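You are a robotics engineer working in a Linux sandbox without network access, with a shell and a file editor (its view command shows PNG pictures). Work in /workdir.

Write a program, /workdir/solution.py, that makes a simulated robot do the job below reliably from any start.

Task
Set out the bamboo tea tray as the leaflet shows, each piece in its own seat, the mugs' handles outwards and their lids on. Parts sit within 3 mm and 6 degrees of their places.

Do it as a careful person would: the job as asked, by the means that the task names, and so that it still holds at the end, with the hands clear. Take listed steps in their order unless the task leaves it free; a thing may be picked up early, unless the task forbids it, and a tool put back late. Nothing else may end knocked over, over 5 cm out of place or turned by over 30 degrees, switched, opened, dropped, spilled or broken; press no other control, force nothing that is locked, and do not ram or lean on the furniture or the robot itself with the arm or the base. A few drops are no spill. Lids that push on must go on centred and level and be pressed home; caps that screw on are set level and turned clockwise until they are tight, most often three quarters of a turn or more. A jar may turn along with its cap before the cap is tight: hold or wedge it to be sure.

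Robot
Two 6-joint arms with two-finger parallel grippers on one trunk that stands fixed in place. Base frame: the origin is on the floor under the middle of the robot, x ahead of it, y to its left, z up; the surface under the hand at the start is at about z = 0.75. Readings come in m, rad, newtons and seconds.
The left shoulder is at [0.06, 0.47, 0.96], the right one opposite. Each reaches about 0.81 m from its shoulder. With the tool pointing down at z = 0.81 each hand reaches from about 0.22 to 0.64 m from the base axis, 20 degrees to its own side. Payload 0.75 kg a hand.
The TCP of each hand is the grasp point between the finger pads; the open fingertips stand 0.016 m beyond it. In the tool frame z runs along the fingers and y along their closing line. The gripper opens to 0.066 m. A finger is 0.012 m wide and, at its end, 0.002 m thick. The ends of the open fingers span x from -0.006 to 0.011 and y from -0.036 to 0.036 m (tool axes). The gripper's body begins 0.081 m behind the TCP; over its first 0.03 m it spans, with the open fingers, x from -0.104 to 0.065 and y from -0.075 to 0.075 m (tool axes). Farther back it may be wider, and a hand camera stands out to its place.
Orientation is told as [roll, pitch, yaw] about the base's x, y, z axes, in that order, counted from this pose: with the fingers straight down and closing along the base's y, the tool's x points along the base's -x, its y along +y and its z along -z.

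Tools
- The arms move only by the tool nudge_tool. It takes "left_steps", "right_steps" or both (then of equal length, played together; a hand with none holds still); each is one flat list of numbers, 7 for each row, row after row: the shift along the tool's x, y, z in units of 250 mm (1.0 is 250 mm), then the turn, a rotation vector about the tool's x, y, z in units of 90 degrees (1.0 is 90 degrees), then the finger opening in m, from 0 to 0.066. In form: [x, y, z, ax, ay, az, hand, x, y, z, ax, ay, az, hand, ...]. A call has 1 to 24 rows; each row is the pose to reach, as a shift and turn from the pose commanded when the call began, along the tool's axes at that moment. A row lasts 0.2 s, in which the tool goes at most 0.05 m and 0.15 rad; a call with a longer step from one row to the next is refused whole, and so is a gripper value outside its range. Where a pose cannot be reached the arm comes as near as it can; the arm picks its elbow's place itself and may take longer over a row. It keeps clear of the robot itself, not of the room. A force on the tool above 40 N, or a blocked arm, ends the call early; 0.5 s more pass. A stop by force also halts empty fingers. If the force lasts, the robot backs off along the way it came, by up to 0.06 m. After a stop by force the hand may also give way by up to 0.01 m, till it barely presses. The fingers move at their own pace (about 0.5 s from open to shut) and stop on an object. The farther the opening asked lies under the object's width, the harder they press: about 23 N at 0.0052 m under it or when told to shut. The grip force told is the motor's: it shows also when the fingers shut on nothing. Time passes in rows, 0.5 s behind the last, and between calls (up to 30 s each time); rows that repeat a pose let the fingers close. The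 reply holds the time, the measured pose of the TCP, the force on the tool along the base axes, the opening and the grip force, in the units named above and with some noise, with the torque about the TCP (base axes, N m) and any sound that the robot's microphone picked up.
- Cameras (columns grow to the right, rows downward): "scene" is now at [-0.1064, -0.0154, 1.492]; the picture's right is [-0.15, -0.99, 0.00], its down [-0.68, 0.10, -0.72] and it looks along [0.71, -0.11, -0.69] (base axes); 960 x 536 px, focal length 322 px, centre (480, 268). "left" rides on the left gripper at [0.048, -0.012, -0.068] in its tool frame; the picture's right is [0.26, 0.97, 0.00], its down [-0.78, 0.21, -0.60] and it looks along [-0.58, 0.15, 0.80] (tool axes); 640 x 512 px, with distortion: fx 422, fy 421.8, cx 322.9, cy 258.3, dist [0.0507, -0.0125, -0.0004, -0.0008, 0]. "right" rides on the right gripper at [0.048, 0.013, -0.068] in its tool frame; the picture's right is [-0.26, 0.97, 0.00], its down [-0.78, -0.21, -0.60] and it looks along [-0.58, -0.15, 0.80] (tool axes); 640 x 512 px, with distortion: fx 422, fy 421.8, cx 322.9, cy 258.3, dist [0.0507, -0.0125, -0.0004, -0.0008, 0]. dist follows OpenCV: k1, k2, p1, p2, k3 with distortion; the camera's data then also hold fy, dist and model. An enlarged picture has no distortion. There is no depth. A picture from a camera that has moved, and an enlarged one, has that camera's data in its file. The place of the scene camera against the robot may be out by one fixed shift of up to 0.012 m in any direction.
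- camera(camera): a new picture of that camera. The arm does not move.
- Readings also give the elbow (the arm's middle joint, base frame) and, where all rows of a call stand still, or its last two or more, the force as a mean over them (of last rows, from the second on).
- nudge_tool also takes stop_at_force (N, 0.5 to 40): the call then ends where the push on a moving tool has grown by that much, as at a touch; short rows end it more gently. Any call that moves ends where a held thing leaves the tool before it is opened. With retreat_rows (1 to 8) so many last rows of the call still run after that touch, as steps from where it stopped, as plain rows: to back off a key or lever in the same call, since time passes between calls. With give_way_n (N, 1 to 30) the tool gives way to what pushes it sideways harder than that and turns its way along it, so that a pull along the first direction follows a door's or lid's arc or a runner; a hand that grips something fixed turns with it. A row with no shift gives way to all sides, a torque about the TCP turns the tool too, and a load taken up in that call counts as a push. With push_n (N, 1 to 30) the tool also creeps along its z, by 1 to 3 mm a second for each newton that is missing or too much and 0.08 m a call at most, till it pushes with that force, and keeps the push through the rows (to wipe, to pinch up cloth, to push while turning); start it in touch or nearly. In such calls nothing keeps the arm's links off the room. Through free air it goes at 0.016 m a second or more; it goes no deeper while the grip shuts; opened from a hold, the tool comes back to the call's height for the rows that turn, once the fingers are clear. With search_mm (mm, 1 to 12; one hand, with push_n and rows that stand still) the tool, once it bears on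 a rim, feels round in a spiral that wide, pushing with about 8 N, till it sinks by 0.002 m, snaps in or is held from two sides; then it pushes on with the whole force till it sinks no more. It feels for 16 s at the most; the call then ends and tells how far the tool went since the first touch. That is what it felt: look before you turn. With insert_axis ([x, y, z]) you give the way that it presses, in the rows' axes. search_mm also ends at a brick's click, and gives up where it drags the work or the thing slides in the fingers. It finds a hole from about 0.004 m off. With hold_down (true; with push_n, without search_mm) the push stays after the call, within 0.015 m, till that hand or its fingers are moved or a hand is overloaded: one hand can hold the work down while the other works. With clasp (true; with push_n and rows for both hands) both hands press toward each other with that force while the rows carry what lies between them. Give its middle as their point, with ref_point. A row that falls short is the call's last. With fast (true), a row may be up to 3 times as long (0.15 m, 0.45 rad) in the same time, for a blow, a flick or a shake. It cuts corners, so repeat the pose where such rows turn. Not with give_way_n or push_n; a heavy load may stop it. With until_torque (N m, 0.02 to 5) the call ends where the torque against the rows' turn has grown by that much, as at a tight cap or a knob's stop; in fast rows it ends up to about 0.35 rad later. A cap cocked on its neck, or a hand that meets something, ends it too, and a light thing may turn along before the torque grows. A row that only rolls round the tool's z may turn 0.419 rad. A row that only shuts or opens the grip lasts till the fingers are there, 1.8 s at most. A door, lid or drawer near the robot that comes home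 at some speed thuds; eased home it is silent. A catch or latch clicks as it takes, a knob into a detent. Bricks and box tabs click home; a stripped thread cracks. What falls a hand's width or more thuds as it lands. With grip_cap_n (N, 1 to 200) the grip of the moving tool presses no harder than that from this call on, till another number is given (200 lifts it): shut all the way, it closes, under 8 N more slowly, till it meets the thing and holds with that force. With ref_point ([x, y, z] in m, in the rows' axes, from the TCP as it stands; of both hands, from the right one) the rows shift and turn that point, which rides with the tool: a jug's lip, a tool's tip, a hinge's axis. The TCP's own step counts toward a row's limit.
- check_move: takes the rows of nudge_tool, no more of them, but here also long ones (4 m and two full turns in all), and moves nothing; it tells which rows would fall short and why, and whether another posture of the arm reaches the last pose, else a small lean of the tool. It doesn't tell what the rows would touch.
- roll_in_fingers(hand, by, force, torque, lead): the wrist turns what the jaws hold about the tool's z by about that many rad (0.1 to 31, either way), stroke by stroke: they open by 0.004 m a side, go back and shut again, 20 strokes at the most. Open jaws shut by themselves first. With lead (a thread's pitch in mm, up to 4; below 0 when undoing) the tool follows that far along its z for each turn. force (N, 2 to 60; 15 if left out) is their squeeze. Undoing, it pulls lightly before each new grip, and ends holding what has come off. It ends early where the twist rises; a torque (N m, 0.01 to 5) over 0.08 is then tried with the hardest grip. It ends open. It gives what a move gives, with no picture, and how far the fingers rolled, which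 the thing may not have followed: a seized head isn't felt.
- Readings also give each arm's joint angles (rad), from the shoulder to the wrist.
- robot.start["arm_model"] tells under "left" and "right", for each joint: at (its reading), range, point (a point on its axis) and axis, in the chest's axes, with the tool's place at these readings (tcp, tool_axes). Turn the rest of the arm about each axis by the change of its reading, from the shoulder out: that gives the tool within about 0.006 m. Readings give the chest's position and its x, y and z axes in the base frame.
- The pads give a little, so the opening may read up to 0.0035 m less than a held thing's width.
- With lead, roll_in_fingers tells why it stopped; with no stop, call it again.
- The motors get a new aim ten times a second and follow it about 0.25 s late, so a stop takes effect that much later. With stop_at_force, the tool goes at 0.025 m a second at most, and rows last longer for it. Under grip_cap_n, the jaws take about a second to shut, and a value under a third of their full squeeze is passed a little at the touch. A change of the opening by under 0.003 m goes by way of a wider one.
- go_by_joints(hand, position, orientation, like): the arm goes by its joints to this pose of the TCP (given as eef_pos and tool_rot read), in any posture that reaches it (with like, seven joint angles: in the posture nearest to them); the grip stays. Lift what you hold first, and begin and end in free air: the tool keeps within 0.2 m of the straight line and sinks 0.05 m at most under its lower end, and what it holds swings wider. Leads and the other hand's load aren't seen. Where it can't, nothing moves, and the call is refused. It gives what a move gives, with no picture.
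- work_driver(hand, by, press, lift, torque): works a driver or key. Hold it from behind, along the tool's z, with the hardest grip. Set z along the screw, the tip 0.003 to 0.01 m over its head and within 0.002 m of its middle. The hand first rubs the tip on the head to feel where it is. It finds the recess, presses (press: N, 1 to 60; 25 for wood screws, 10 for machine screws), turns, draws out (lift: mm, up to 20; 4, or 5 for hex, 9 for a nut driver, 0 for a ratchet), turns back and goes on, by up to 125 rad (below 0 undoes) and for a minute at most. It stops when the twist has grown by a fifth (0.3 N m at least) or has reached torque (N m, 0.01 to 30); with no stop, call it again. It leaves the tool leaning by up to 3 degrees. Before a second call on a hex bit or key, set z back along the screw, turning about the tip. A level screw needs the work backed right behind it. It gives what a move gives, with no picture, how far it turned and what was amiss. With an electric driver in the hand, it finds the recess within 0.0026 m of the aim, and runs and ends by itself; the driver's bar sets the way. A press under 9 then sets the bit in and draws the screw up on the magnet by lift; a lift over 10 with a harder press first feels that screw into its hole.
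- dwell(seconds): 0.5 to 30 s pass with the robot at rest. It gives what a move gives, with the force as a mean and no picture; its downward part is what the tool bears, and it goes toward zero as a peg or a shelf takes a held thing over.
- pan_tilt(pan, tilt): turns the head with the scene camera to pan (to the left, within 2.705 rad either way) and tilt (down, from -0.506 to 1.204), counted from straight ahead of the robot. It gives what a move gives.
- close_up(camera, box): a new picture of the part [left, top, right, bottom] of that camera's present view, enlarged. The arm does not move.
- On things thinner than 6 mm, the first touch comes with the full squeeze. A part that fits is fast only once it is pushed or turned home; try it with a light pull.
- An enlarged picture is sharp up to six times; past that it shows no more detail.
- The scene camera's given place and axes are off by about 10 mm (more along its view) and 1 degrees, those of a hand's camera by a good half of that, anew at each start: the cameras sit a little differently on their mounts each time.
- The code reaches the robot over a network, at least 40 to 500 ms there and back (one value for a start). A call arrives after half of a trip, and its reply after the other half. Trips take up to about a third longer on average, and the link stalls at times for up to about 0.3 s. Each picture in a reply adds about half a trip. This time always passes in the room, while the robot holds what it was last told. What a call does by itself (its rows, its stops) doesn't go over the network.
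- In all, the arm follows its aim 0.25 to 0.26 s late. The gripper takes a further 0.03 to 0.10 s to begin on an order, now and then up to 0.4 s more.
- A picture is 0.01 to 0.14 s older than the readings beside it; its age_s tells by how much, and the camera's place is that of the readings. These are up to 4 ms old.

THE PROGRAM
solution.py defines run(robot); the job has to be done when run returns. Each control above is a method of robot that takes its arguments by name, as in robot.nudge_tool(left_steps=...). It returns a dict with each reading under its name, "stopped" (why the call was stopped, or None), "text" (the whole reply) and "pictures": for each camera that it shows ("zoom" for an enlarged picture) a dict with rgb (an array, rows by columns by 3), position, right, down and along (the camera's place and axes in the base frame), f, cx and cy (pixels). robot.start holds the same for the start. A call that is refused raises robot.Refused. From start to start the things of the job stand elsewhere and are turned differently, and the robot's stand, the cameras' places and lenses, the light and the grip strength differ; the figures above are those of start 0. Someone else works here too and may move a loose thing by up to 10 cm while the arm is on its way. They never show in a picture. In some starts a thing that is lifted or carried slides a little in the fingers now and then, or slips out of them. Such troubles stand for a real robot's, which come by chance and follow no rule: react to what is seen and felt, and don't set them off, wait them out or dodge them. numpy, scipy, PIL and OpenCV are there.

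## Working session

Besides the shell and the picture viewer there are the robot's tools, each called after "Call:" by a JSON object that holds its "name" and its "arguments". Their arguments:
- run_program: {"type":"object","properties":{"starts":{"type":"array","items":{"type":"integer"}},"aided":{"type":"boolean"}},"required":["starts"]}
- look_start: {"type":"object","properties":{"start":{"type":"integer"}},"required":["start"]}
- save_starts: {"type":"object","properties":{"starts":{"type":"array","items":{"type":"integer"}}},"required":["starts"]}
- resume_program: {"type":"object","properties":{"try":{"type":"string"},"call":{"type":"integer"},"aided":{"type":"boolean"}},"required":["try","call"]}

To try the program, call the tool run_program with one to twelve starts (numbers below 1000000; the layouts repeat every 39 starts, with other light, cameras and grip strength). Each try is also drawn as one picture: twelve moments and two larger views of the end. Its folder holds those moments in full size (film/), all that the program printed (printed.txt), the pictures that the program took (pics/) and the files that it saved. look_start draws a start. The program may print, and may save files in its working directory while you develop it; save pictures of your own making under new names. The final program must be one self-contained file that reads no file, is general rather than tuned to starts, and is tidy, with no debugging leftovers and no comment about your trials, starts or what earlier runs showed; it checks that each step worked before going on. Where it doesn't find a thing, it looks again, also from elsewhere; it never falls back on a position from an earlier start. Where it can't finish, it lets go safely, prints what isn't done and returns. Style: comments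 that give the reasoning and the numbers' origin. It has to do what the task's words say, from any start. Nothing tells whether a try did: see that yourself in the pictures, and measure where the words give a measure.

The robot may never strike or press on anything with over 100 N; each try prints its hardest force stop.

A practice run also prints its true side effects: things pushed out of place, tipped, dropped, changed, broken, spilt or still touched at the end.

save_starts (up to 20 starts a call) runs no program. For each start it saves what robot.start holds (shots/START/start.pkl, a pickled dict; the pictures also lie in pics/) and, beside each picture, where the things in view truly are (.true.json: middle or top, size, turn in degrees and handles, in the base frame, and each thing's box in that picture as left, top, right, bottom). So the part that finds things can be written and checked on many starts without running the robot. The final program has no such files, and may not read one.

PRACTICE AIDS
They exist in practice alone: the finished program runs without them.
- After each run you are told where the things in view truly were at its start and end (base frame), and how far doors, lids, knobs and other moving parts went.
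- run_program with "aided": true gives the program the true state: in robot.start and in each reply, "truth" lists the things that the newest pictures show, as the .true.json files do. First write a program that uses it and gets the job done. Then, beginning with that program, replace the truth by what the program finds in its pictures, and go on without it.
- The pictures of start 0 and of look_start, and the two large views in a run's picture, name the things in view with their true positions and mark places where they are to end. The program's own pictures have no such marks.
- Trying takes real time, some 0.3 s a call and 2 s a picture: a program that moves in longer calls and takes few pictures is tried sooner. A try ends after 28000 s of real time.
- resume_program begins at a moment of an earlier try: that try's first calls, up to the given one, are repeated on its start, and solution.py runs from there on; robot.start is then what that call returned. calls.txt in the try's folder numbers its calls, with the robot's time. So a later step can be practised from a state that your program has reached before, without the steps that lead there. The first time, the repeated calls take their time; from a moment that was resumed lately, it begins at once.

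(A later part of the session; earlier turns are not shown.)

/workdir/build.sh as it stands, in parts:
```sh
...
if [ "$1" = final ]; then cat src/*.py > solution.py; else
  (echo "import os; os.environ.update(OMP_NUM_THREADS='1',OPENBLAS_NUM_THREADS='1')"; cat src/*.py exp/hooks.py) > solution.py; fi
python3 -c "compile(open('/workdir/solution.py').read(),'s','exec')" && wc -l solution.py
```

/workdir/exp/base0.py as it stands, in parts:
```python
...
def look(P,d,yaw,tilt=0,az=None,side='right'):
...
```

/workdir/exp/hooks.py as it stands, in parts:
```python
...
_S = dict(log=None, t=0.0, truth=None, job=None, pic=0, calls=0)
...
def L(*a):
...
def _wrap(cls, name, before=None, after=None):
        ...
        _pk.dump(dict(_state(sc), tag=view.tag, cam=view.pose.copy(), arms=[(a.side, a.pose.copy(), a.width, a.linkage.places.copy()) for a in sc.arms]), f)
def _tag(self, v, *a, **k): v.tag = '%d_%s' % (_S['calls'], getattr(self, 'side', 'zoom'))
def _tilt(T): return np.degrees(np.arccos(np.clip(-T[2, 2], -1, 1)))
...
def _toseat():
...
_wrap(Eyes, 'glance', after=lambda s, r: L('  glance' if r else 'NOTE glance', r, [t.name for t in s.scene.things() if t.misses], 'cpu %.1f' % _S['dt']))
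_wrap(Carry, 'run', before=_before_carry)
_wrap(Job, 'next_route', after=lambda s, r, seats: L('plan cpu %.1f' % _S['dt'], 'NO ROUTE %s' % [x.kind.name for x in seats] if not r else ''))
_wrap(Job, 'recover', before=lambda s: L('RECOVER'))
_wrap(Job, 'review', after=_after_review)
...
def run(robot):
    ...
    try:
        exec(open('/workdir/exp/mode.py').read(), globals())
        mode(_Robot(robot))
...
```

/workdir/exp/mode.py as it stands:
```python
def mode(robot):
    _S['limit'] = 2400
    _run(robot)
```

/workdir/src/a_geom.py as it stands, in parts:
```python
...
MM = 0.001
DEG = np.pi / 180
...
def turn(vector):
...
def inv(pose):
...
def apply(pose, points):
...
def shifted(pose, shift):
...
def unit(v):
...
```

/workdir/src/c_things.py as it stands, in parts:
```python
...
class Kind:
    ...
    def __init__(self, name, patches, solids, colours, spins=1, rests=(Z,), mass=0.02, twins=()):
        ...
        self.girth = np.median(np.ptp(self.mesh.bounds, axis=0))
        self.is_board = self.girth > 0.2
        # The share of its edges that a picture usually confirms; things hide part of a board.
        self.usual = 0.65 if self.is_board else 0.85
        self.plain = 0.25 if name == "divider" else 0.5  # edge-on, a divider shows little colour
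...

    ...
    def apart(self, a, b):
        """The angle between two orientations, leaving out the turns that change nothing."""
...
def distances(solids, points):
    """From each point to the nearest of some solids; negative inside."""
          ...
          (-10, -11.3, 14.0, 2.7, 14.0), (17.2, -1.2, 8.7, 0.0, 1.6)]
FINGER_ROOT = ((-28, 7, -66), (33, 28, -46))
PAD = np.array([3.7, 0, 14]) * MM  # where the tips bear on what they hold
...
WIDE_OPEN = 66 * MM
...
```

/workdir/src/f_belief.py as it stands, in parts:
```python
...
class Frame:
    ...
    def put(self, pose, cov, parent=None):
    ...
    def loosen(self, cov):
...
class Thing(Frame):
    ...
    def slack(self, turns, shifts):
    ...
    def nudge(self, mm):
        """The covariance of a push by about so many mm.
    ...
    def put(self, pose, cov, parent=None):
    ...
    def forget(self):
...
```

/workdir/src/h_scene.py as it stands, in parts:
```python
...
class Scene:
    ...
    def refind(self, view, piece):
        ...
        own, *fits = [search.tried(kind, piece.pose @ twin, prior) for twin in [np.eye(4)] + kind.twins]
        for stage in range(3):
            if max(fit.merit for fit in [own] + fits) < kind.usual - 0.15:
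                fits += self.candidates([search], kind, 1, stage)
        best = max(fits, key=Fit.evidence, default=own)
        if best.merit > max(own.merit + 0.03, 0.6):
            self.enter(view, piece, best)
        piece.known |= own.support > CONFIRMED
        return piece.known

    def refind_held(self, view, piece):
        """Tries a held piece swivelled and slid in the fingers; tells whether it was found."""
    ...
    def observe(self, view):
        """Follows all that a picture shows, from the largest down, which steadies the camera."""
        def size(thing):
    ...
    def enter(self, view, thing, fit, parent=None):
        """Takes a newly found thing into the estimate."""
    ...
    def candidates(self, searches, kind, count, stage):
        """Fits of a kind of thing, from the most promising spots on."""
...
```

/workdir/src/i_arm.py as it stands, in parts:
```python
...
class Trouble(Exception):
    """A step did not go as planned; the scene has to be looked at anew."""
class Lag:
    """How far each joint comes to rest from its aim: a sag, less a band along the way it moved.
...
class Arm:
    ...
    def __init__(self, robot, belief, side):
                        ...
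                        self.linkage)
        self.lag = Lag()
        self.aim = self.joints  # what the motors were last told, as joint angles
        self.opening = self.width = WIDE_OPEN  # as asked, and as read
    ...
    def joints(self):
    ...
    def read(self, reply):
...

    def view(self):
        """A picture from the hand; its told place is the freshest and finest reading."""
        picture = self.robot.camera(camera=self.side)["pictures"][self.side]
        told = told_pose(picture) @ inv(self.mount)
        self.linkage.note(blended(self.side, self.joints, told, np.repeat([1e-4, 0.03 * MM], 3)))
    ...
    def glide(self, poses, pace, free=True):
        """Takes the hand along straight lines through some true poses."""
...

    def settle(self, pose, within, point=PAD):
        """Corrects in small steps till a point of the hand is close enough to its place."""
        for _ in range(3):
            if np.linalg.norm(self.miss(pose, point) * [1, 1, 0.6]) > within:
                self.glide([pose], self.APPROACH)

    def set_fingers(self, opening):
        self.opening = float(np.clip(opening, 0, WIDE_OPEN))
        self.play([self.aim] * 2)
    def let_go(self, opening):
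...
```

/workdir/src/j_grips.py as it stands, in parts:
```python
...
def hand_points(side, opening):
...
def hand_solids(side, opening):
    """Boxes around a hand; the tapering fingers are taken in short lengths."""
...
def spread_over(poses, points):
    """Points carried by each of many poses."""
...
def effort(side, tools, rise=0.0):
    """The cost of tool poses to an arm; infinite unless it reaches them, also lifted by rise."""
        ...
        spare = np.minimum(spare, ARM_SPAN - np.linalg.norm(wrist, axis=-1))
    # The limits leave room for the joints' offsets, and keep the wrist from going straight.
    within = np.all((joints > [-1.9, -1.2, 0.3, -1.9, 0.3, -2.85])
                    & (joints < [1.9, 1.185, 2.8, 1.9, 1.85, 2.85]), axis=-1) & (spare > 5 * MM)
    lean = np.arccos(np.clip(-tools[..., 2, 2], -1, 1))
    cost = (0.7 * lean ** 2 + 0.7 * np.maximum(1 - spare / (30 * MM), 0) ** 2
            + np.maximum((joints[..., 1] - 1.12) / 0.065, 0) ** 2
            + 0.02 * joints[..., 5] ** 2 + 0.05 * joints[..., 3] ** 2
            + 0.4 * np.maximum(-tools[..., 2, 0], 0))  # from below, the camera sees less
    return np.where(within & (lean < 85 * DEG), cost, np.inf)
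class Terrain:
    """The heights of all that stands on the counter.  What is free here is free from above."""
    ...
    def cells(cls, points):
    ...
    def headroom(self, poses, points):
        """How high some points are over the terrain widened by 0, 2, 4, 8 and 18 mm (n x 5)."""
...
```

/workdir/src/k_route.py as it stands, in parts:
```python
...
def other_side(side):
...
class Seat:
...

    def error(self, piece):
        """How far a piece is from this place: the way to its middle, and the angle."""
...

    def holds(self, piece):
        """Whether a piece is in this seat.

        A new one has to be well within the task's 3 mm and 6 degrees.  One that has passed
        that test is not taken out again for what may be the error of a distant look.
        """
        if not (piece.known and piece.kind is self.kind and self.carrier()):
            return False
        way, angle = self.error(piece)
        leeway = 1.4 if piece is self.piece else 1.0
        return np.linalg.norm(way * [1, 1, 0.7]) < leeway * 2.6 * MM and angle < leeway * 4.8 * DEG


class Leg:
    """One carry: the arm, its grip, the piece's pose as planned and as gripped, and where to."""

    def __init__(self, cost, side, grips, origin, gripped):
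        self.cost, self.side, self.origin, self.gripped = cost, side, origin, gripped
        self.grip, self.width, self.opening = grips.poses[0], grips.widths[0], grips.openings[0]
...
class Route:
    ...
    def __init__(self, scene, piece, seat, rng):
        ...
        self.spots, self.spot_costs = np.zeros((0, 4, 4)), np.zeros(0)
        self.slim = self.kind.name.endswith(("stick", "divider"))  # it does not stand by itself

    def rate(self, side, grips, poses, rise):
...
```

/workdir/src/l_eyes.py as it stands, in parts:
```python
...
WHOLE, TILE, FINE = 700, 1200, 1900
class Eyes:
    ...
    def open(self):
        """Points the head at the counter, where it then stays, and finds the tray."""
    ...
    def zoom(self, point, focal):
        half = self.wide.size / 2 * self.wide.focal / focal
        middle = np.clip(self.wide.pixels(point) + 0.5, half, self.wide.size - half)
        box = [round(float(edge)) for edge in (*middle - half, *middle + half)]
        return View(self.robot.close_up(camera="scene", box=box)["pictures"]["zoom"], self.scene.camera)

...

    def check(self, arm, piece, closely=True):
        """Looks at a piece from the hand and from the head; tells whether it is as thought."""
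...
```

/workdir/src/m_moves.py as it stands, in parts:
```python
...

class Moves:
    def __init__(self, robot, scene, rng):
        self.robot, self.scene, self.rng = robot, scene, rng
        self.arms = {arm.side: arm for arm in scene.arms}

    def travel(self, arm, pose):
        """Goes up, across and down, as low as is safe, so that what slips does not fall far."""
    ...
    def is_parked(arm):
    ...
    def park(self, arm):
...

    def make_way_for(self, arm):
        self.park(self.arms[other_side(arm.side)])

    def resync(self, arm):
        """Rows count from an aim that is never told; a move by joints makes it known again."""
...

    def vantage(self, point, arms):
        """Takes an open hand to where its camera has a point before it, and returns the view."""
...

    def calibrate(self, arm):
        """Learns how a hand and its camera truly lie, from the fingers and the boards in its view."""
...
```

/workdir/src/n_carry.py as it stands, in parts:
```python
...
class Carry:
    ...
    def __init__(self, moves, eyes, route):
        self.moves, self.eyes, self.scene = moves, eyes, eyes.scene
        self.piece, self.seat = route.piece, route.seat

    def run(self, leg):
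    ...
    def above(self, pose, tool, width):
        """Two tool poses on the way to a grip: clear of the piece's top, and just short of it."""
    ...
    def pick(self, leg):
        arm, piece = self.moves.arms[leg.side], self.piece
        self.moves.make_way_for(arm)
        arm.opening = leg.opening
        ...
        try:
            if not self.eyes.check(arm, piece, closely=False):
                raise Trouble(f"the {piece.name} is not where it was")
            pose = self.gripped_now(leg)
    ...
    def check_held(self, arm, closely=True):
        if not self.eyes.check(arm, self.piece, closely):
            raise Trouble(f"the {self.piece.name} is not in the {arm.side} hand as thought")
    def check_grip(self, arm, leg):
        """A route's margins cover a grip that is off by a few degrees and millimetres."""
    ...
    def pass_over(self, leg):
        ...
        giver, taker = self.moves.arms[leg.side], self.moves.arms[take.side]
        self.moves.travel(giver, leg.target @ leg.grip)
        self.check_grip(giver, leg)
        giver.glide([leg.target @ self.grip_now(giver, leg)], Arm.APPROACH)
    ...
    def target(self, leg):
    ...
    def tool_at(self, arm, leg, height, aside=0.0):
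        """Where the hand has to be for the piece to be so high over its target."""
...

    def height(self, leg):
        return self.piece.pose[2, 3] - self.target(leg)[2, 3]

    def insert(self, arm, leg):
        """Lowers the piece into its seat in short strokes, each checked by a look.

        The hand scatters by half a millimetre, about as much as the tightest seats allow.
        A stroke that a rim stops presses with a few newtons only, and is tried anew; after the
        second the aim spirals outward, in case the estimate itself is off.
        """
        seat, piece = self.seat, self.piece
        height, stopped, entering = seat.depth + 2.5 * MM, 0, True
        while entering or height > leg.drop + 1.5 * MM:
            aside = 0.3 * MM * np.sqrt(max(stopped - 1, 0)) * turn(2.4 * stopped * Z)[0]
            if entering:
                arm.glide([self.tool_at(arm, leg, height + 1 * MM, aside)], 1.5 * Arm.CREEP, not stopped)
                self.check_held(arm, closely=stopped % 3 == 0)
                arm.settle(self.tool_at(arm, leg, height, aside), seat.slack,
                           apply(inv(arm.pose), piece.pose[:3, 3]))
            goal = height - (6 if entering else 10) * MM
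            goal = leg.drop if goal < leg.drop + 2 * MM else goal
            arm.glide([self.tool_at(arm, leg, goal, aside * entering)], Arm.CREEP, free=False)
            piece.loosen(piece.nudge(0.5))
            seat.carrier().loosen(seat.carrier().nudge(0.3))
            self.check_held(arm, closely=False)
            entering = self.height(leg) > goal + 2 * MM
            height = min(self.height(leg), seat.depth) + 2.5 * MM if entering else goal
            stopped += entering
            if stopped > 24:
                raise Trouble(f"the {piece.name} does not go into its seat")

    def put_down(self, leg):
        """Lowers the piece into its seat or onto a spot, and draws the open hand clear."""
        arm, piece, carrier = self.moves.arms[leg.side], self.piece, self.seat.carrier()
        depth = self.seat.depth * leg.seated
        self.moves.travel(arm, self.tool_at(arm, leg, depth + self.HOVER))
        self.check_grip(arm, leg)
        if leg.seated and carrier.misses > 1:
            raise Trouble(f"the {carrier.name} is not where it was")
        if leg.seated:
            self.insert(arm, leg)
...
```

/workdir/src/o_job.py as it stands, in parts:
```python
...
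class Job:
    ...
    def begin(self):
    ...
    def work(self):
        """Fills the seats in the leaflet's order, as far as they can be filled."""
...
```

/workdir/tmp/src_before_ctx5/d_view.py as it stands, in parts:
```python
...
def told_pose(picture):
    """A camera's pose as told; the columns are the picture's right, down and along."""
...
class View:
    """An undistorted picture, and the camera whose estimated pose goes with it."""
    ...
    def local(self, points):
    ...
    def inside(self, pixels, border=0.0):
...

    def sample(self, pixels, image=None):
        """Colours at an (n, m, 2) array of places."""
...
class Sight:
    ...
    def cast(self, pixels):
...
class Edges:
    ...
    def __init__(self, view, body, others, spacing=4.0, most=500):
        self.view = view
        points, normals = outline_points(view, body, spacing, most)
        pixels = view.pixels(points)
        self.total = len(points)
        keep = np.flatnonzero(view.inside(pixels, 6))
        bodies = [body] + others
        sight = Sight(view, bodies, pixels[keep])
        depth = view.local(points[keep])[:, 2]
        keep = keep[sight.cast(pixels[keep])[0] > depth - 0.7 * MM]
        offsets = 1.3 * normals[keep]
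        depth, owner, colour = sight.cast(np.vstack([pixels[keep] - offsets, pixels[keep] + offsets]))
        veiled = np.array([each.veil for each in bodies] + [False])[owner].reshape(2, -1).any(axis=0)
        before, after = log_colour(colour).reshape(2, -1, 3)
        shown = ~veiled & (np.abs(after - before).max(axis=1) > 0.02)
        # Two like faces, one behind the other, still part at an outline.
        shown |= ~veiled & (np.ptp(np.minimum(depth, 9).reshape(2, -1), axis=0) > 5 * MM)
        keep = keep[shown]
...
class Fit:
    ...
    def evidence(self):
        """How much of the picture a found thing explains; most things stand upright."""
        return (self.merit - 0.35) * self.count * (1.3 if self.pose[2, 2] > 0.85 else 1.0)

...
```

```bash
cd /workdir && cat > exp/edit.py <<'EOF'
def sub(path, old, new, count=1):
    path = path if path.startswith('/') else '/workdir/' + (path if '/' in path else 'src/' + path)
    s = open(path).read()
    assert old in s, (path, old[:70])
    open(path, 'w').write(s.replace(old, new, count))
def span(path, first, last, new):
    """replaces from the start of `first` up to (not including) `last`"""
    path = path if path.startswith('/') else '/workdir/' + (path if '/' in path else 'src/' + path)
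    s = open(path).read()
    a = s.index(first); b = s.index(last, a + 1) if last else len(s)
    open(path, 'w').write(s[:a] + new + s[b:])
EOF
python3 - <<'EOF'
exec(open('/workdir/exp/edit.py').read())
sub('c_things.py','FINGER_ROOT = ((-28, 7, -66)','FINGER_ROOT = ((-28, 7.5, -66)')
# ---- denser edges for mostly hidden bodies
sub('d_view.py','''        points, normals = outline_points(view, body, spacing, most)
        pixels = view.pixels(points)
        self.total = len(points)
        keep = np.flatnonzero(view.inside(pixels, 6))
        bodies = [body] + others
        sight = Sight(view, bodies, pixels[keep])
        depth = view.local(points[keep])[:, 2]
        keep = keep[sight.cast(pixels[keep])[0] > depth - 0.7 * MM]
''','''        bodies = [body] + others
        for self.density in (1, 4):  # of a large body that is mostly hidden, more points are tried
            points, normals = outline_points(view, body, spacing, most * self.density)
            pixels = view.pixels(points)
            keep = np.flatnonzero(view.inside(pixels, 6))
            sight = Sight(view, bodies, pixels[keep])
            keep = keep[sight.cast(pixels[keep])[0] > view.local(points[keep])[:, 2] - 0.7 * MM]
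            if len(keep) > most / 4 or len(points) < 0.99 * most:
                break
        self.total = len(points)
''')
sub('d_view.py','for self.density in (1, 4):','for density in (1, 4):')
sub('d_view.py','most * self.density','most * density')
sub('d_view.py','''(self.merit - 0.35) * self.count * (1.3''','''(self.merit - 0.35) * self.count / max(self.total / 500, 1) * (1.3''')
sub('d_view.py','''    def sample(self, pixels, image=None):''','''    def box_about(self, point, focal):
        """The part of the picture about a point that, enlarged, has that focal length."""
        half = self.size / 2 * self.focal / focal
        middle = np.clip(self.pixels(point) + 0.5, half, self.size - half)
        return [round(float(edge)) for edge in (*middle - half, *middle + half)]

    def sample(self, pixels, image=None):''')
span('l_eyes.py','        half = self.wide.size / 2','        return View(self.robot.close_up','        box = self.wide.box_about(point, focal)\n')
span('i_arm.py','    def view(self):','        told = told_pose(picture)','''    def view(self, point=None):
        """A picture from the hand, enlarged to some 0.25 m about a point if one is given.

        Its told place is the arm's freshest and finest reading.
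        """
        if point is None:
            picture = self.robot.camera(camera=self.side)["pictures"][self.side]
        else:
            focal = np.clip(self.wide.local(point)[2] * self.wide.size[0] / 0.25, 500, 1900)
            box = self.wide.box_about(point, focal)
            picture = self.robot.close_up(camera=self.side, box=box)["pictures"]["zoom"]
''')
sub('i_arm.py','''        self.lag = Lag()
''','''        self.wide = View(robot.start["pictures"][side], self.camera)
        self.lag = Lag()
''')
span('i_arm.py','    def settle(self','    def set_fingers','''    def settle(self, pose, within, point=PAD):
        """Corrects in small steps till a point of the hand is sideways close enough to its place."""
        for _ in range(4):
            miss = self.miss(pose, point)
            if np.linalg.norm(miss[:2]) > within or abs(miss[2]) > 1.3 * MM:
                self.glide([pose], self.APPROACH)

''')
# ---- effort: keep away from the stretched elbow
sub('j_grips.py','0.7 * np.maximum(1 - spare / (30 * MM), 0) ** 2','2.5 * np.maximum(1 - spare / (45 * MM), 0) ** 2')
sub('j_grips.py','''    # The limits leave room for the joints' offsets, and keep the wrist from going straight.
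''','''    # The limits leave room for the joints' offsets.  With the elbow or the wrist nearly
    # straight, the arm follows small steps badly.
''')
sub('j_grips.py','''            + np.maximum((joints[..., 1] - 1.12) / 0.065, 0) ** 2
''','''            + np.maximum((joints[..., 1] - 1.12) / 0.065, 0) ** 2
            + np.maximum(1.5 - joints[..., 4] / 0.45, 0) ** 2
''')
# ---- refind only where the estimate is poorly confirmed
span('h_scene.py','        for stage in range(3):\n            if max(fit.merit','        piece.known |= own','''        for stage in range(3):
            if own.support < 0.6 and max(fit.merit for fit in [own] + fits) < kind.usual - 0.15:
                fits += self.candidates([search], kind, 1, stage)
        best = max(fits, key=Fit.evidence, default=own)
        if best.merit > 0.6 and best.support > own.support + 0.03:
            self.enter(view, piece, best)
''')
# ---- seats
span('k_route.py','    def error(self, piece):','class Leg','''    def holds(self, piece):
        """Whether a piece is in this seat.

        A piece that is down in its seat cannot be over 2 mm off sideways, so the tests that count
        are those of height and angle.  They are well within the task's 3 mm and 6 degrees, except
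        for slim pieces, which lean by up to 4 degrees in their holes.  A piece that has passed
        is not taken out again for what may be the error of a distant look.
        """
        if not (piece.known and piece.kind is self.kind and self.carrier()):
            return False
        pose = self.pose()
        way = piece.middle - apply(pose, piece.mesh.middle)
        errors = np.array([np.linalg.norm(way[:2]) / (3.5 * MM), abs(way[2]) / (2.4 * MM),
                           self.kind.apart(piece.pose, pose) / ((6.5 if self.kind.is_slim else 4) * DEG)])
        return errors.max() < (1.4 if piece is self.piece else 1)


''')
sub('k_route.py','''        self.slim = self.kind.name.endswith(("stick", "divider"))  # it does not stand by itself
''','')
sub('k_route.py','self.slim','self.kind.is_slim',9)
sub('c_things.py','''        self.is_board = self.girth > 0.2
''','''        self.is_board = self.girth > 0.2
        self.is_slim = name.endswith(("stick", "divider"))  # it does not stand by itself
''')
# ---- checks with a watcher
span('l_eyes.py','    def check(self, arm',None,'''    def check(self, arm, piece, closely=True, watcher=None):
        """Looks at a piece from a hand, from the other if it watches, and from the head.

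        Tells whether it is as thought, or None if no camera has it in sight.
        """
        verdicts, foot = [], piece.pose[:3, 3] + 10 * MM * Z
        for camera in filter(None, (arm, watcher)):
            view = camera.view(None if camera is arm else foot)
            verdicts.append(self.scene.observe(view).get(piece))
            if verdicts[-1] is False and arm.held is piece and not any(verdicts):
                verdicts[-1] = self.scene.refind_held(view, piece)
        if closely or not any(verdicts):
            verdicts.append(self.scene.observe(self.zoom(foot, FINE)).get(piece))
        return any(verdicts) or (False if False in verdicts else None)
''')
span('m_moves.py','    def make_way_for(self, arm):','    def resync','''    def make_way_for(self, arm, point):
        """Parks the other hand, unless it watches from its own side and far from a point."""
        other = self.arms[other_side(arm.side)]
        aside = np.sign(SHOULDER[other.side][1]) * (other.pose[1, 3] - np.array([0, point[1]]))
        if np.any(aside < self.APART):
            self.park(other)

''')
sub('m_moves.py','class Moves:\n','''class Moves:
    APART = 0.3  # in y, of an idle hand from the middle and from a working one; each spans 0.11 m

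''')
span('m_moves.py','    def vantage(self','    def calibrate','''    def aimed_at(self, arm, point, distances):
        """Random tool poses that have a point at these distances beyond and between the fingertips."""
        bearing, lean, roll = self.rng.uniform([-np.pi, 0, -np.pi], [np.pi, 0.8, np.pi],
                                               (len(distances), 3)).T
        tools = np.tile(np.eye(4), (len(distances), 1, 1))
        tools[:, :3, :3] = about(2, bearing) @ about(1, lean) @ FINGERS_DOWN @ about(2, roll)
        sights = apply(arm.mount, np.outer(distances, [0, -0.12, 1]))
        return shifted(tools, point - np.einsum("nij,nj->ni", tools[:, :3, :3], sights))

    def vantage(self, point, arms):
        """Takes an open hand to where its camera has a point before it, and returns the view."""
        count, terrain, found = 600, Terrain(self.scene), []
        for arm in arms:
            tools = self.aimed_at(arm, point, np.full(count, 0.24))
            cost = effort(arm.side, tools) + self.rng.uniform(0, 0.7, count) + 0.5 * self.is_parked(arm)
            for index in np.argsort(cost)[:min(np.isfinite(cost).sum(), 40)]:
                if terrain.headroom(tools[index, None], hand_points(arm.side, WIDE_OPEN))[0, 4] > 30 * MM:
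                    found.append((cost[index], arm, tools[index]))
                    break
        if not found:
            return None
        _, arm, tool = min(found, key=lambda entry: entry[0])
        self.park(self.arms[other_side(arm.side)])
        arm.opening = WIDE_OPEN
        self.travel(arm, tool)
        return arm.view()

    def post_watcher(self, worker, tool, points):
        """Takes the idle hand to where it sees some points while the worker's is at a tool pose.

        A hand's own fingers hide the foot of what they hold, and its arm hides it from the head.
        """
        arm, middle = self.arms[other_side(worker.side)], points.mean(axis=0)
        tools = self.aimed_at(arm, middle, self.rng.uniform(0.25, 0.8, 6000))
        aside = np.sign(SHOULDER[arm.side][1]) * (tools[:, 1, 3, None] - [0, middle[1]])
        tools = tools[np.all(aside > self.APART + 0.02, axis=1) & (tools[:, 0, 3] > 0.25)]
        pixel = arm.wide.pixels(middle)
        if np.all(np.abs(pixel - arm.wide.centre - [0, -60]) < [60, 110]) and not self.is_parked(arm):
            tools = np.vstack([arm.pose[None], tools])
        eyes = spread_over(tools, arm.mount[None, :3, 3])[:, 0]
        cost = (0.5 * effort(arm.side, tools) + 2 * np.linalg.norm(eyes - middle, axis=1)
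                + np.minimum(10 * np.linalg.norm(tools[:, :3, 3] - arm.pose[:3, 3], axis=1), 0.5))
        terrain, solids = Terrain(self.scene, [worker.held]), hand_solids(worker.side, worker.width)
        chosen = np.argsort(cost)[:min(np.isfinite(cost).sum(), 80)]
        room = terrain.headroom(tools[chosen], hand_points(arm.side, WIDE_OPEN))[:, 4]
        chosen = chosen[room > 30 * MM]
        for index in chosen:
            rays = points + np.arange(6, 260, 6)[:, None, None] * MM * unit(eyes[index] - points)
            barred = ((rays[..., 2] < terrain.levels[terrain.cells(rays), 0])
                      | (distances(solids, apply(inv(tool), rays.reshape(-1, 3))) < 0).reshape(len(rays), -1))
            cost[index] += 4 * barred.any(axis=0).mean()
        if not len(chosen):
            return None
        best = tools[chosen[np.argmin(cost[chosen])]]
        if not np.array_equal(best, arm.pose):
            arm.opening = WIDE_OPEN
            self.travel(arm, best)
        return arm

''')
sub('m_moves.py','def aimed_at(self, arm, point, distances):','def aimed_at(self, arm, point, ranges):')
sub('m_moves.py','(len(distances), 3)','(len(ranges), 3)'); sub('m_moves.py','(len(distances), 1, 1)','(len(ranges), 1, 1)'); sub('m_moves.py','np.outer(distances,','np.outer(ranges,')
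# ---- carry
sub('n_carry.py','''        self.piece, self.seat = route.piece, route.seat
''','''        self.piece, self.seat, self.watcher = route.piece, route.seat, None
''')
sub('n_carry.py','self.moves.make_way_for(arm)','self.moves.make_way_for(arm, piece.middle)')
sub('n_carry.py','''            if not self.eyes.check(arm, piece, closely=False):
                raise Trouble(f"the {piece.name} is not where it was")''','''            if self.eyes.check(arm, piece, closely=False) is False:
                raise Trouble(f"the {piece.name} is not where it was")''')
sub('n_carry.py','''        if not self.eyes.check(arm, self.piece, closely):''','''        if self.eyes.check(arm, self.piece, closely, self.watcher) is False:''')
sub('n_carry.py','''        self.moves.travel(giver, leg.target @ leg.grip)
''','''        self.watcher = None
        self.moves.make_way_for(giver, leg.target[:3, 3])
        self.moves.travel(giver, leg.target @ leg.grip)
''')
span('n_carry.py','    def height(self, leg):',None,'''    def height(self, leg):
        """How high the piece's foot is over its target; a caught, tilted one counts by its high end."""
        skin = self.piece.kind.skin
        rise = (skin[skin[:, 2] < 0.5 * MM] @ self.piece.pose[2, :3]).max()
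        return self.piece.pose[2, 3] - self.target(leg)[2, 3] + max(rise - 1.2 * MM, 0)

    def stroke(self, arm, leg, goal, aside):
        """Lowers the piece to a height, and looks how far it has come."""
        goal = leg.drop if goal < leg.drop + 2 * MM else goal
        arm.glide([self.tool_at(arm, leg, goal, aside)], Arm.CREEP, free=False)
        self.piece.loosen(self.piece.nudge(0.5))
        self.seat.carrier().loosen(self.seat.carrier().nudge(0.3))
        self.check_held(arm, closely=False)
        return self.height(leg)

    def insert(self, arm, leg):
        """Lowers the piece into its seat in short strokes, each checked by a look.

        The hand scatters by half a millimetre, about as much as the tightest seats allow.
        A stroke that a rim stops presses with a few newtons only, and is tried anew; after the
        third the aim spirals outward, in case the estimate itself is off.
        """
        seat, rim = self.seat, self.seat.depth
        for attempt in range(20):
            aside = 0.3 * MM * np.sqrt(max(attempt - 2, 0)) * turn(2.4 * attempt * Z)[0]
            if attempt:
                arm.glide([shifted(arm.pose, (rim + 6 * MM - height) * Z)], 1.5 * Arm.CREEP, free=False)
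            arm.glide([self.tool_at(arm, leg, rim + 4 * MM, aside)], 1.5 * Arm.CREEP)
            self.check_held(arm, closely=attempt % 3 == 0)
            arm.settle(self.tool_at(arm, leg, rim + 3 * MM, aside), seat.slack,
                       apply(inv(arm.pose), self.piece.pose[:3, 3]))
            height, needed = self.stroke(arm, leg, rim - 4 * MM, aside), rim - 2.2 * MM
            while leg.drop + 2 * MM < height < needed:
                height, needed = self.stroke(arm, leg, height - 11 * MM, 0), height - 5 * MM
            if height <= leg.drop + 2 * MM:
                return
            rim = height if height < seat.depth - 8 * MM else seat.depth
        raise Trouble(f"the {self.piece.name} does not go into its seat")

    def put_down(self, leg):
        """Lowers the piece into its seat or onto a spot, and draws the open hand clear."""
        arm, piece, carrier = self.moves.arms[leg.side], self.piece, self.seat.carrier()
        depth = self.seat.depth * leg.seated
        self.moves.make_way_for(arm, leg.target[:3, 3])
        self.moves.travel(arm, self.tool_at(arm, leg, depth + self.HOVER))
        self.watcher = None
        if leg.seated:
            lower = piece.kind.skin[piece.kind.skin[:, 2] < 14 * MM]
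            self.watcher = self.moves.post_watcher(
                arm, self.tool_at(arm, leg, depth),
                apply(shifted(leg.target, (depth + 2 * MM) * Z), lower[::len(lower) // 16 + 1]))
        self.check_grip(arm, leg)
        if leg.seated and carrier.misses > 1:
            raise Trouble(f"the {carrier.name} is not where it was")
        if leg.seated:
            self.insert(arm, leg)
        else:
            arm.glide([self.tool_at(arm, leg, height) for height in (8 * MM, 0)], Arm.CREEP, free=False)
        pose = shifted(piece.pose, (self.target(leg)[2, 3] - piece.pose[2, 3]) * Z)
        arm.let_go(leg.opening)
        piece.put(pose, piece.slack(2 * DEG, 1.2 * MM), carrier if leg.seated else None)
        arm.glide(self.above(pose, arm.pose, leg.width)[::-1], Arm.APPROACH, free=False)
        if self.eyes.check(arm, piece, True, self.watcher) is False:
            piece.forget()
            raise Trouble(f"the {piece.name} did not stay where it was put")
''')
sub('n_carry.py','''        seat, rim = self.seat, self.seat.depth
''','''        seat = self.seat
        rim = height = seat.depth
''')
sub('exp/hooks.py',"v.tag = '%d_%s' % (_S['calls'], getattr(self, 'side', 'zoom'))","v.tag = '%d_%s%s' % (_S['calls'], getattr(self, 'side', ''), 'zoom' if a and a[0] is not None else '')")
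sub('exp/hooks.py',"_wrap(Carry, 'run', before=_before_carry)","""_wrap(Carry, 'run', before=_before_carry)
_wrap(Carry, 'stroke', after=lambda c, h, arm, leg, goal, aside: L('  STROKE', c.piece.name, 'goal %.1f got %.1f' % (goal * 1e3, h * 1e3), _toseat(), 'bend %.2f wrist %.2f' % (arm.joints[2] - 0.196, arm.joints[4])))
_wrap(Moves, 'post_watcher', after=lambda m, a, *k: L('  watcher', a and a.pose[:3, 3] * 1e3, 'cpu %.1f' % _S['dt']))""")
open('/workdir/exp/mode.py','w').write('''def mode(robot):
    start = int(os.getcwd().split('start')[-1])
    _S['limit'] = 620
    job = Job(robot); job.begin(); st = job.steps
    parts = [[st[0][:1], st[1][:2], st[2]], [st[0][1:], st[1][2:]], [st[3][2:], st[4], st[5], st[3][:2]]]
    job.steps = parts[{2: 0, 10: 0, 8: 0, 3: 1, 6: 1, 11: 1, 9: 2, 13: 2}[start]]
    job.work()
''')
EOF
./build.sh dev && timeout 300 python3 exp/t_plan.py 013_start2 2>&1 | tail -5
```

```text
2981 solution.py
== 013_start2 [433. -38.]
```

```bash
cd /workdir && cat exp/mode.py && cat exp/hooks.py && wc -l src/*.py && ls runs | tail -8
```

```text
def mode(robot):
    start = int(os.getcwd().split('start')[-1])
    _S['limit'] = 620
    job = Job(robot); job.begin(); st = job.steps
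    parts = [[st[0][:1], st[1][:2], st[2]], [st[0][1:], st[1][2:]], [st[3][2:], st[4], st[5], st[3][:2]]]
    job.steps = parts[{2: 0, 10: 0, 8: 0, 3: 1, 6: 1, 11: 1, 9: 2, 13: 2}[start]]
    job.work()


# ===== development hooks (not part of the final program) =====
import pickle as _pk, time as _t, traceback as _tb, json as _js, glob as _gl
cv2.setNumThreads(1)
np.set_printoptions(precision=1, suppress=True, linewidth=200)
_S = dict(log=None, t=0.0, truth=None, job=None, pic=0, calls=0)
_TN = {'bamboo':'tray','infuser mug':'mug','tea infuser':'infuser','lid':'lid','spoon':'spoon','organiser':'organiser','divider':'divider','milk':'milk','breakfast':'red carton','masala':'yellow carton','mint':'green carton','sugar':'sugar stick','coffee':'coffee stick'}
def L(*a):
    if _S['log']: print('%6.1f c%d' % (_S['t'], _S['calls']), *a, file=_S['log'], flush=True)
class _Robot:
    def __init__(s, r): s.r = r; s.start = r.start; s.Refused = r.Refused
    def __getattr__(s, n):
        f = getattr(s.r, n)
        def g(**k):
            _S['calls'] += 1
            if _S['t'] > _S.get('limit', 1e9) or os.path.exists('/workdir/STOP'): raise SystemError('time limit')
            try: rep = f(**k)
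            except s.Refused as e: L('REFUSED', n, str(e)[:200]); raise
            _S['t'] = rep.get('time', _S['t']); _S['truth'] = rep.get('truth', _S['truth']); _S['rep'] = rep
            if rep.get('stopped'): L('STOPPED', rep['stopped'])
            if n == 'nudge_tool':
                extra = [l for l in rep['text'].split('\n') if not l.startswith(('left', 'right', 'time', 'chest', 'head'))]
                if extra: L('TEXT', ' | '.join(extra)[:300])
            return rep
        return g
def _wrap(cls, name, before=None, after=None):
    f = getattr(cls, name)
    def g(self, *a, **k):
        if before: before(self, *a, **k)
        t0 = _t.process_time()
        try: r = f(self, *a, **k)
        except (Trouble, Rethink) as e:
            if not getattr(e, 'seen', 0): L('TROUBLE in' if isinstance(e, Trouble) else 'NOTE rethink in', name, e); e.seen = 1
            raise
        _S['dt'] = _t.process_time() - t0
        if after: after(self, r, *a, **k)
        return r
    setattr(cls, name, g)
def _short(t): return ''.join(w[:3] for w in t.name.split())
def _state(sc): return dict(things=[(t.name, t.known, t.pose.copy()) for t in sc.boards + sc.pieces], home=sc.home)
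def _after_observe(sc, res, view):
    _S['pic'] += 1
    if not hasattr(view, 'tag'): return
    L('  see', view.tag, ' '.join('%s:%.2f%s' % (_short(t), t.fit.support, '' if x else '!') for t, x in res.items() if x is not None))
    with open('looks.pkl', 'ab') as f:
        _pk.dump(dict(_state(sc), tag=view.tag, cam=view.pose.copy(), arms=[(a.side, a.pose.copy(), a.width, a.linkage.places.copy()) for a in sc.arms]), f)
def _tag(self, v, *a, **k): v.tag = '%d_%s%s' % (_S['calls'], getattr(self, 'side', ''), 'zoom' if a and a[0] is not None else '')
def _tilt(T): return np.degrees(np.arccos(np.clip(-T[2, 2], -1, 1)))
def _legtext(l):
    return '%s cost %.1f w%.0f pad%s lean %.0f>%.0f %s' % (l.side, l.cost, l.width * 1e3, apply(l.grip, PAD) * 1e3, _tilt(l.gripped @ l.grip), _tilt(l.target @ l.grip),
        ('HAND ' + _legtext(l.taker)) if l.taker else 'seat drop %.0f' % (l.drop * 1e3) if l.seated else 'relay %s' % (l.target[:3, 3] * 1e3))
def _toseat():
    c = _S.get('carry'); P = c.seat.pose()
    return six_of(inv(P) @ c.piece.kind.aligned(c.piece.pose, P)) * [57.3, 57.3, 57.3, 1e3, 1e3, 1e3]
def _after_check(self, r, arm, piece, *a, **k):
    o = ''
    c = _S.get('carry'); leg = _S.get('leg')
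    if c and c.piece is piece and leg:
        if arm.held and leg.side == arm.side: o += ' inhand %s' % (six_of(inv(leg.grip) @ c.grip_now(arm, leg)) * [57.3, 57.3, 57.3, 1e3, 1e3, 1e3])
        if leg.seated and c.seat.carrier() and (arm.held or piece.parent is not None): o += ' toseat %s' % _toseat()
    L(' check', piece.name, r, '%.2f' % getattr(getattr(piece, 'fit', None), 'support', -1), o, _truth(piece))
def _truth(piece):
    if not _S['truth']: return ''
    c = [t for t in _S['truth'] if any(k in t['name'] and v == piece.name for k, v in _TN.items())]
    if not c: return ''
    t = min(c, key=lambda t: np.linalg.norm(np.array(t['centre']) - piece.middle))
    return 'est-true %s tilt %.0f/%s' % ((piece.middle - t['centre']) * 1e3, np.degrees(np.arccos(piece.pose[2, 2])), t['tilt'])
def _after_move(arm, r, path, pace, free=True):
    T = arm.linkage.at(path[-1])[0]
    L('   move %s pace %.1f miss %s dq %s F %s w %.1f' % (arm.side[0], pace * 1e3, arm.miss(T) * 1e3, (path[-1] - arm.joints) * 1e3, np.array(_S['rep'][arm.side + '_wrist_force']), arm.width * 1e3))
def _dump(sc, name): _pk.dump(dict(_state(sc), clutter=sc.clutter[::3, ::3], suspected=sc.suspected[::3, ::3], ground=sc.open_ground[::3, ::3], cam=sc.camera.pose), open(name, 'wb'))
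def _after_survey(self, r):
    sc = self.scene
    L('SURVEY missing', [t.name for t in sc.boards + sc.pieces if not t.known], 'cpu %.0f' % _S['dt'])
    if not _S.get('surveyed'): _dump(sc, 'survey.pkl')
    _dump(sc, 'last_survey.pkl')
    _S['surveyed'] = 1
def _before_carry(self, leg):
    _S['carry'] = self; _S['leg'] = leg
    L('CARRY', self.piece.name, self.piece.middle * 1e3, 'tilt %.0f' % np.degrees(np.arccos(self.piece.pose[2, 2])), 'seat', self.seat.place * 1e3, _legtext(leg), 'cpu %.0f' % _t.process_time())
def _before_leg(self, leg, n):
    if leg is not _S['leg'] and leg is not _S['leg'].taker: L('NOTE new leg', _legtext(leg))
    _S['leg'] = leg; L(' ' + n)
def _after_settle(arm, r, pose, within, point=PAD):
    if arm.held and _S['leg'].seated: L('  settled', arm.held.name, _toseat())
def _after_review(job, r):
    now = [bool(s.piece) for s in job.seats]
    if now != _S.get('seated'): L('SEATED', ''.join('#' if x else '.' for x in now))
    _S['seated'] = now
_wrap(Scene, 'observe', after=_after_observe)
_wrap(Scene, 'follow_fingers', after=lambda s, f, v, a: L('NOTE fingers', f))
_wrap(Scene, 'enter', after=lambda s, r, v, t, f, *a: L('  found', t.name, '%.2f' % f.merit, t.middle * 1e3, 'tilt %.0f' % np.degrees(np.arccos(t.pose[2, 2])), _truth(t)))
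_wrap(Scene, 'refind', after=lambda s, r, v, p: L('  refind', p.name, r, 'cpu %.1f' % _S['dt']))
_wrap(Scene, 'refind_held', after=lambda s, r, v, p: L('NOTE refind_held', p.name, r))
_wrap(Arm, 'view', after=_tag); _wrap(Eyes, 'zoom', after=_tag)
_wrap(Arm, 'move', after=_after_move); _wrap(Arm, 'settle', after=_after_settle)
_wrap(Arm, 'set_fingers', after=lambda a, r, o: L('   fingers %s asked %.1f read %.1f' % (a.side[0], o * 1e3, a.width * 1e3)))
_wrap(Eyes, 'check', after=_after_check); _wrap(Eyes, 'survey', after=_after_survey)
_wrap(Eyes, 'glance', after=lambda s, r: L('  glance' if r else 'NOTE glance', r, [t.name for t in s.scene.things() if t.misses], 'cpu %.1f' % _S['dt']))
_wrap(Carry, 'run', before=_before_carry)
_wrap(Carry, 'stroke', after=lambda c, h, arm, leg, goal, aside: L('  STROKE', c.piece.name, 'goal %.1f got %.1f' % (goal * 1e3, h * 1e3), _toseat(), 'bend %.2f wrist %.2f' % (arm.joints[2] - 0.196, arm.joints[4])))
_wrap(Moves, 'post_watcher', after=lambda m, a, *k: L('  watcher', a and a.pose[:3, 3] * 1e3, 'cpu %.1f' % _S['dt']))
_wrap(Job, 'next_route', after=lambda s, r, seats: L('plan cpu %.1f' % _S['dt'], 'NO ROUTE %s' % [x.kind.name for x in seats] if not r else ''))
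_wrap(Job, 'recover', before=lambda s: L('RECOVER'))
_wrap(Job, 'review', after=_after_review)
_wrap(Job, 'begin', after=lambda s, r: _dump(s.scene, 'calibrated.pkl'))
_wrap(Moves, 'hunt', before=lambda s, w: L('NOTE hunt', [p.name for p in w if not p.known]))
_wrap(Job, '__init__', after=lambda s, *a: _S.update(job=s))
for _n in ('pick', 'pass_over', 'put_down'): _wrap(Carry, _n, before=lambda s, leg, n=_n: _before_leg(s, leg, n))
_run = run
def run(robot):
    _S['log'] = open('log.txt', 'w')
    try:
        exec(open('/workdir/exp/mode.py').read(), globals())
        mode(_Robot(robot))
    except Exception:
        L(_tb.format_exc()); print(_tb.format_exc().splitlines()[-1])
    L('END cpu %.0f' % _t.process_time())
   112 src/a_geom.py
   161 src/c_mesh.py
   252 src/c_things.py
   359 src/d_view.py
    79 src/e_kin.py
   206 src/f_belief.py
   212 src/g_search.py
   263 src/h_scene.py
   221 src/i_arm.py
   174 src/j_grips.py
   255 src/k_route.py
    80 src/l_eyes.py
   146 src/m_moves.py
   215 src/n_carry.py
   126 src/o_job.py
  2861 total
011_start3
012_start0
012_start1
012_start2
013_start10
013_start2
013_start3
013_start6
```

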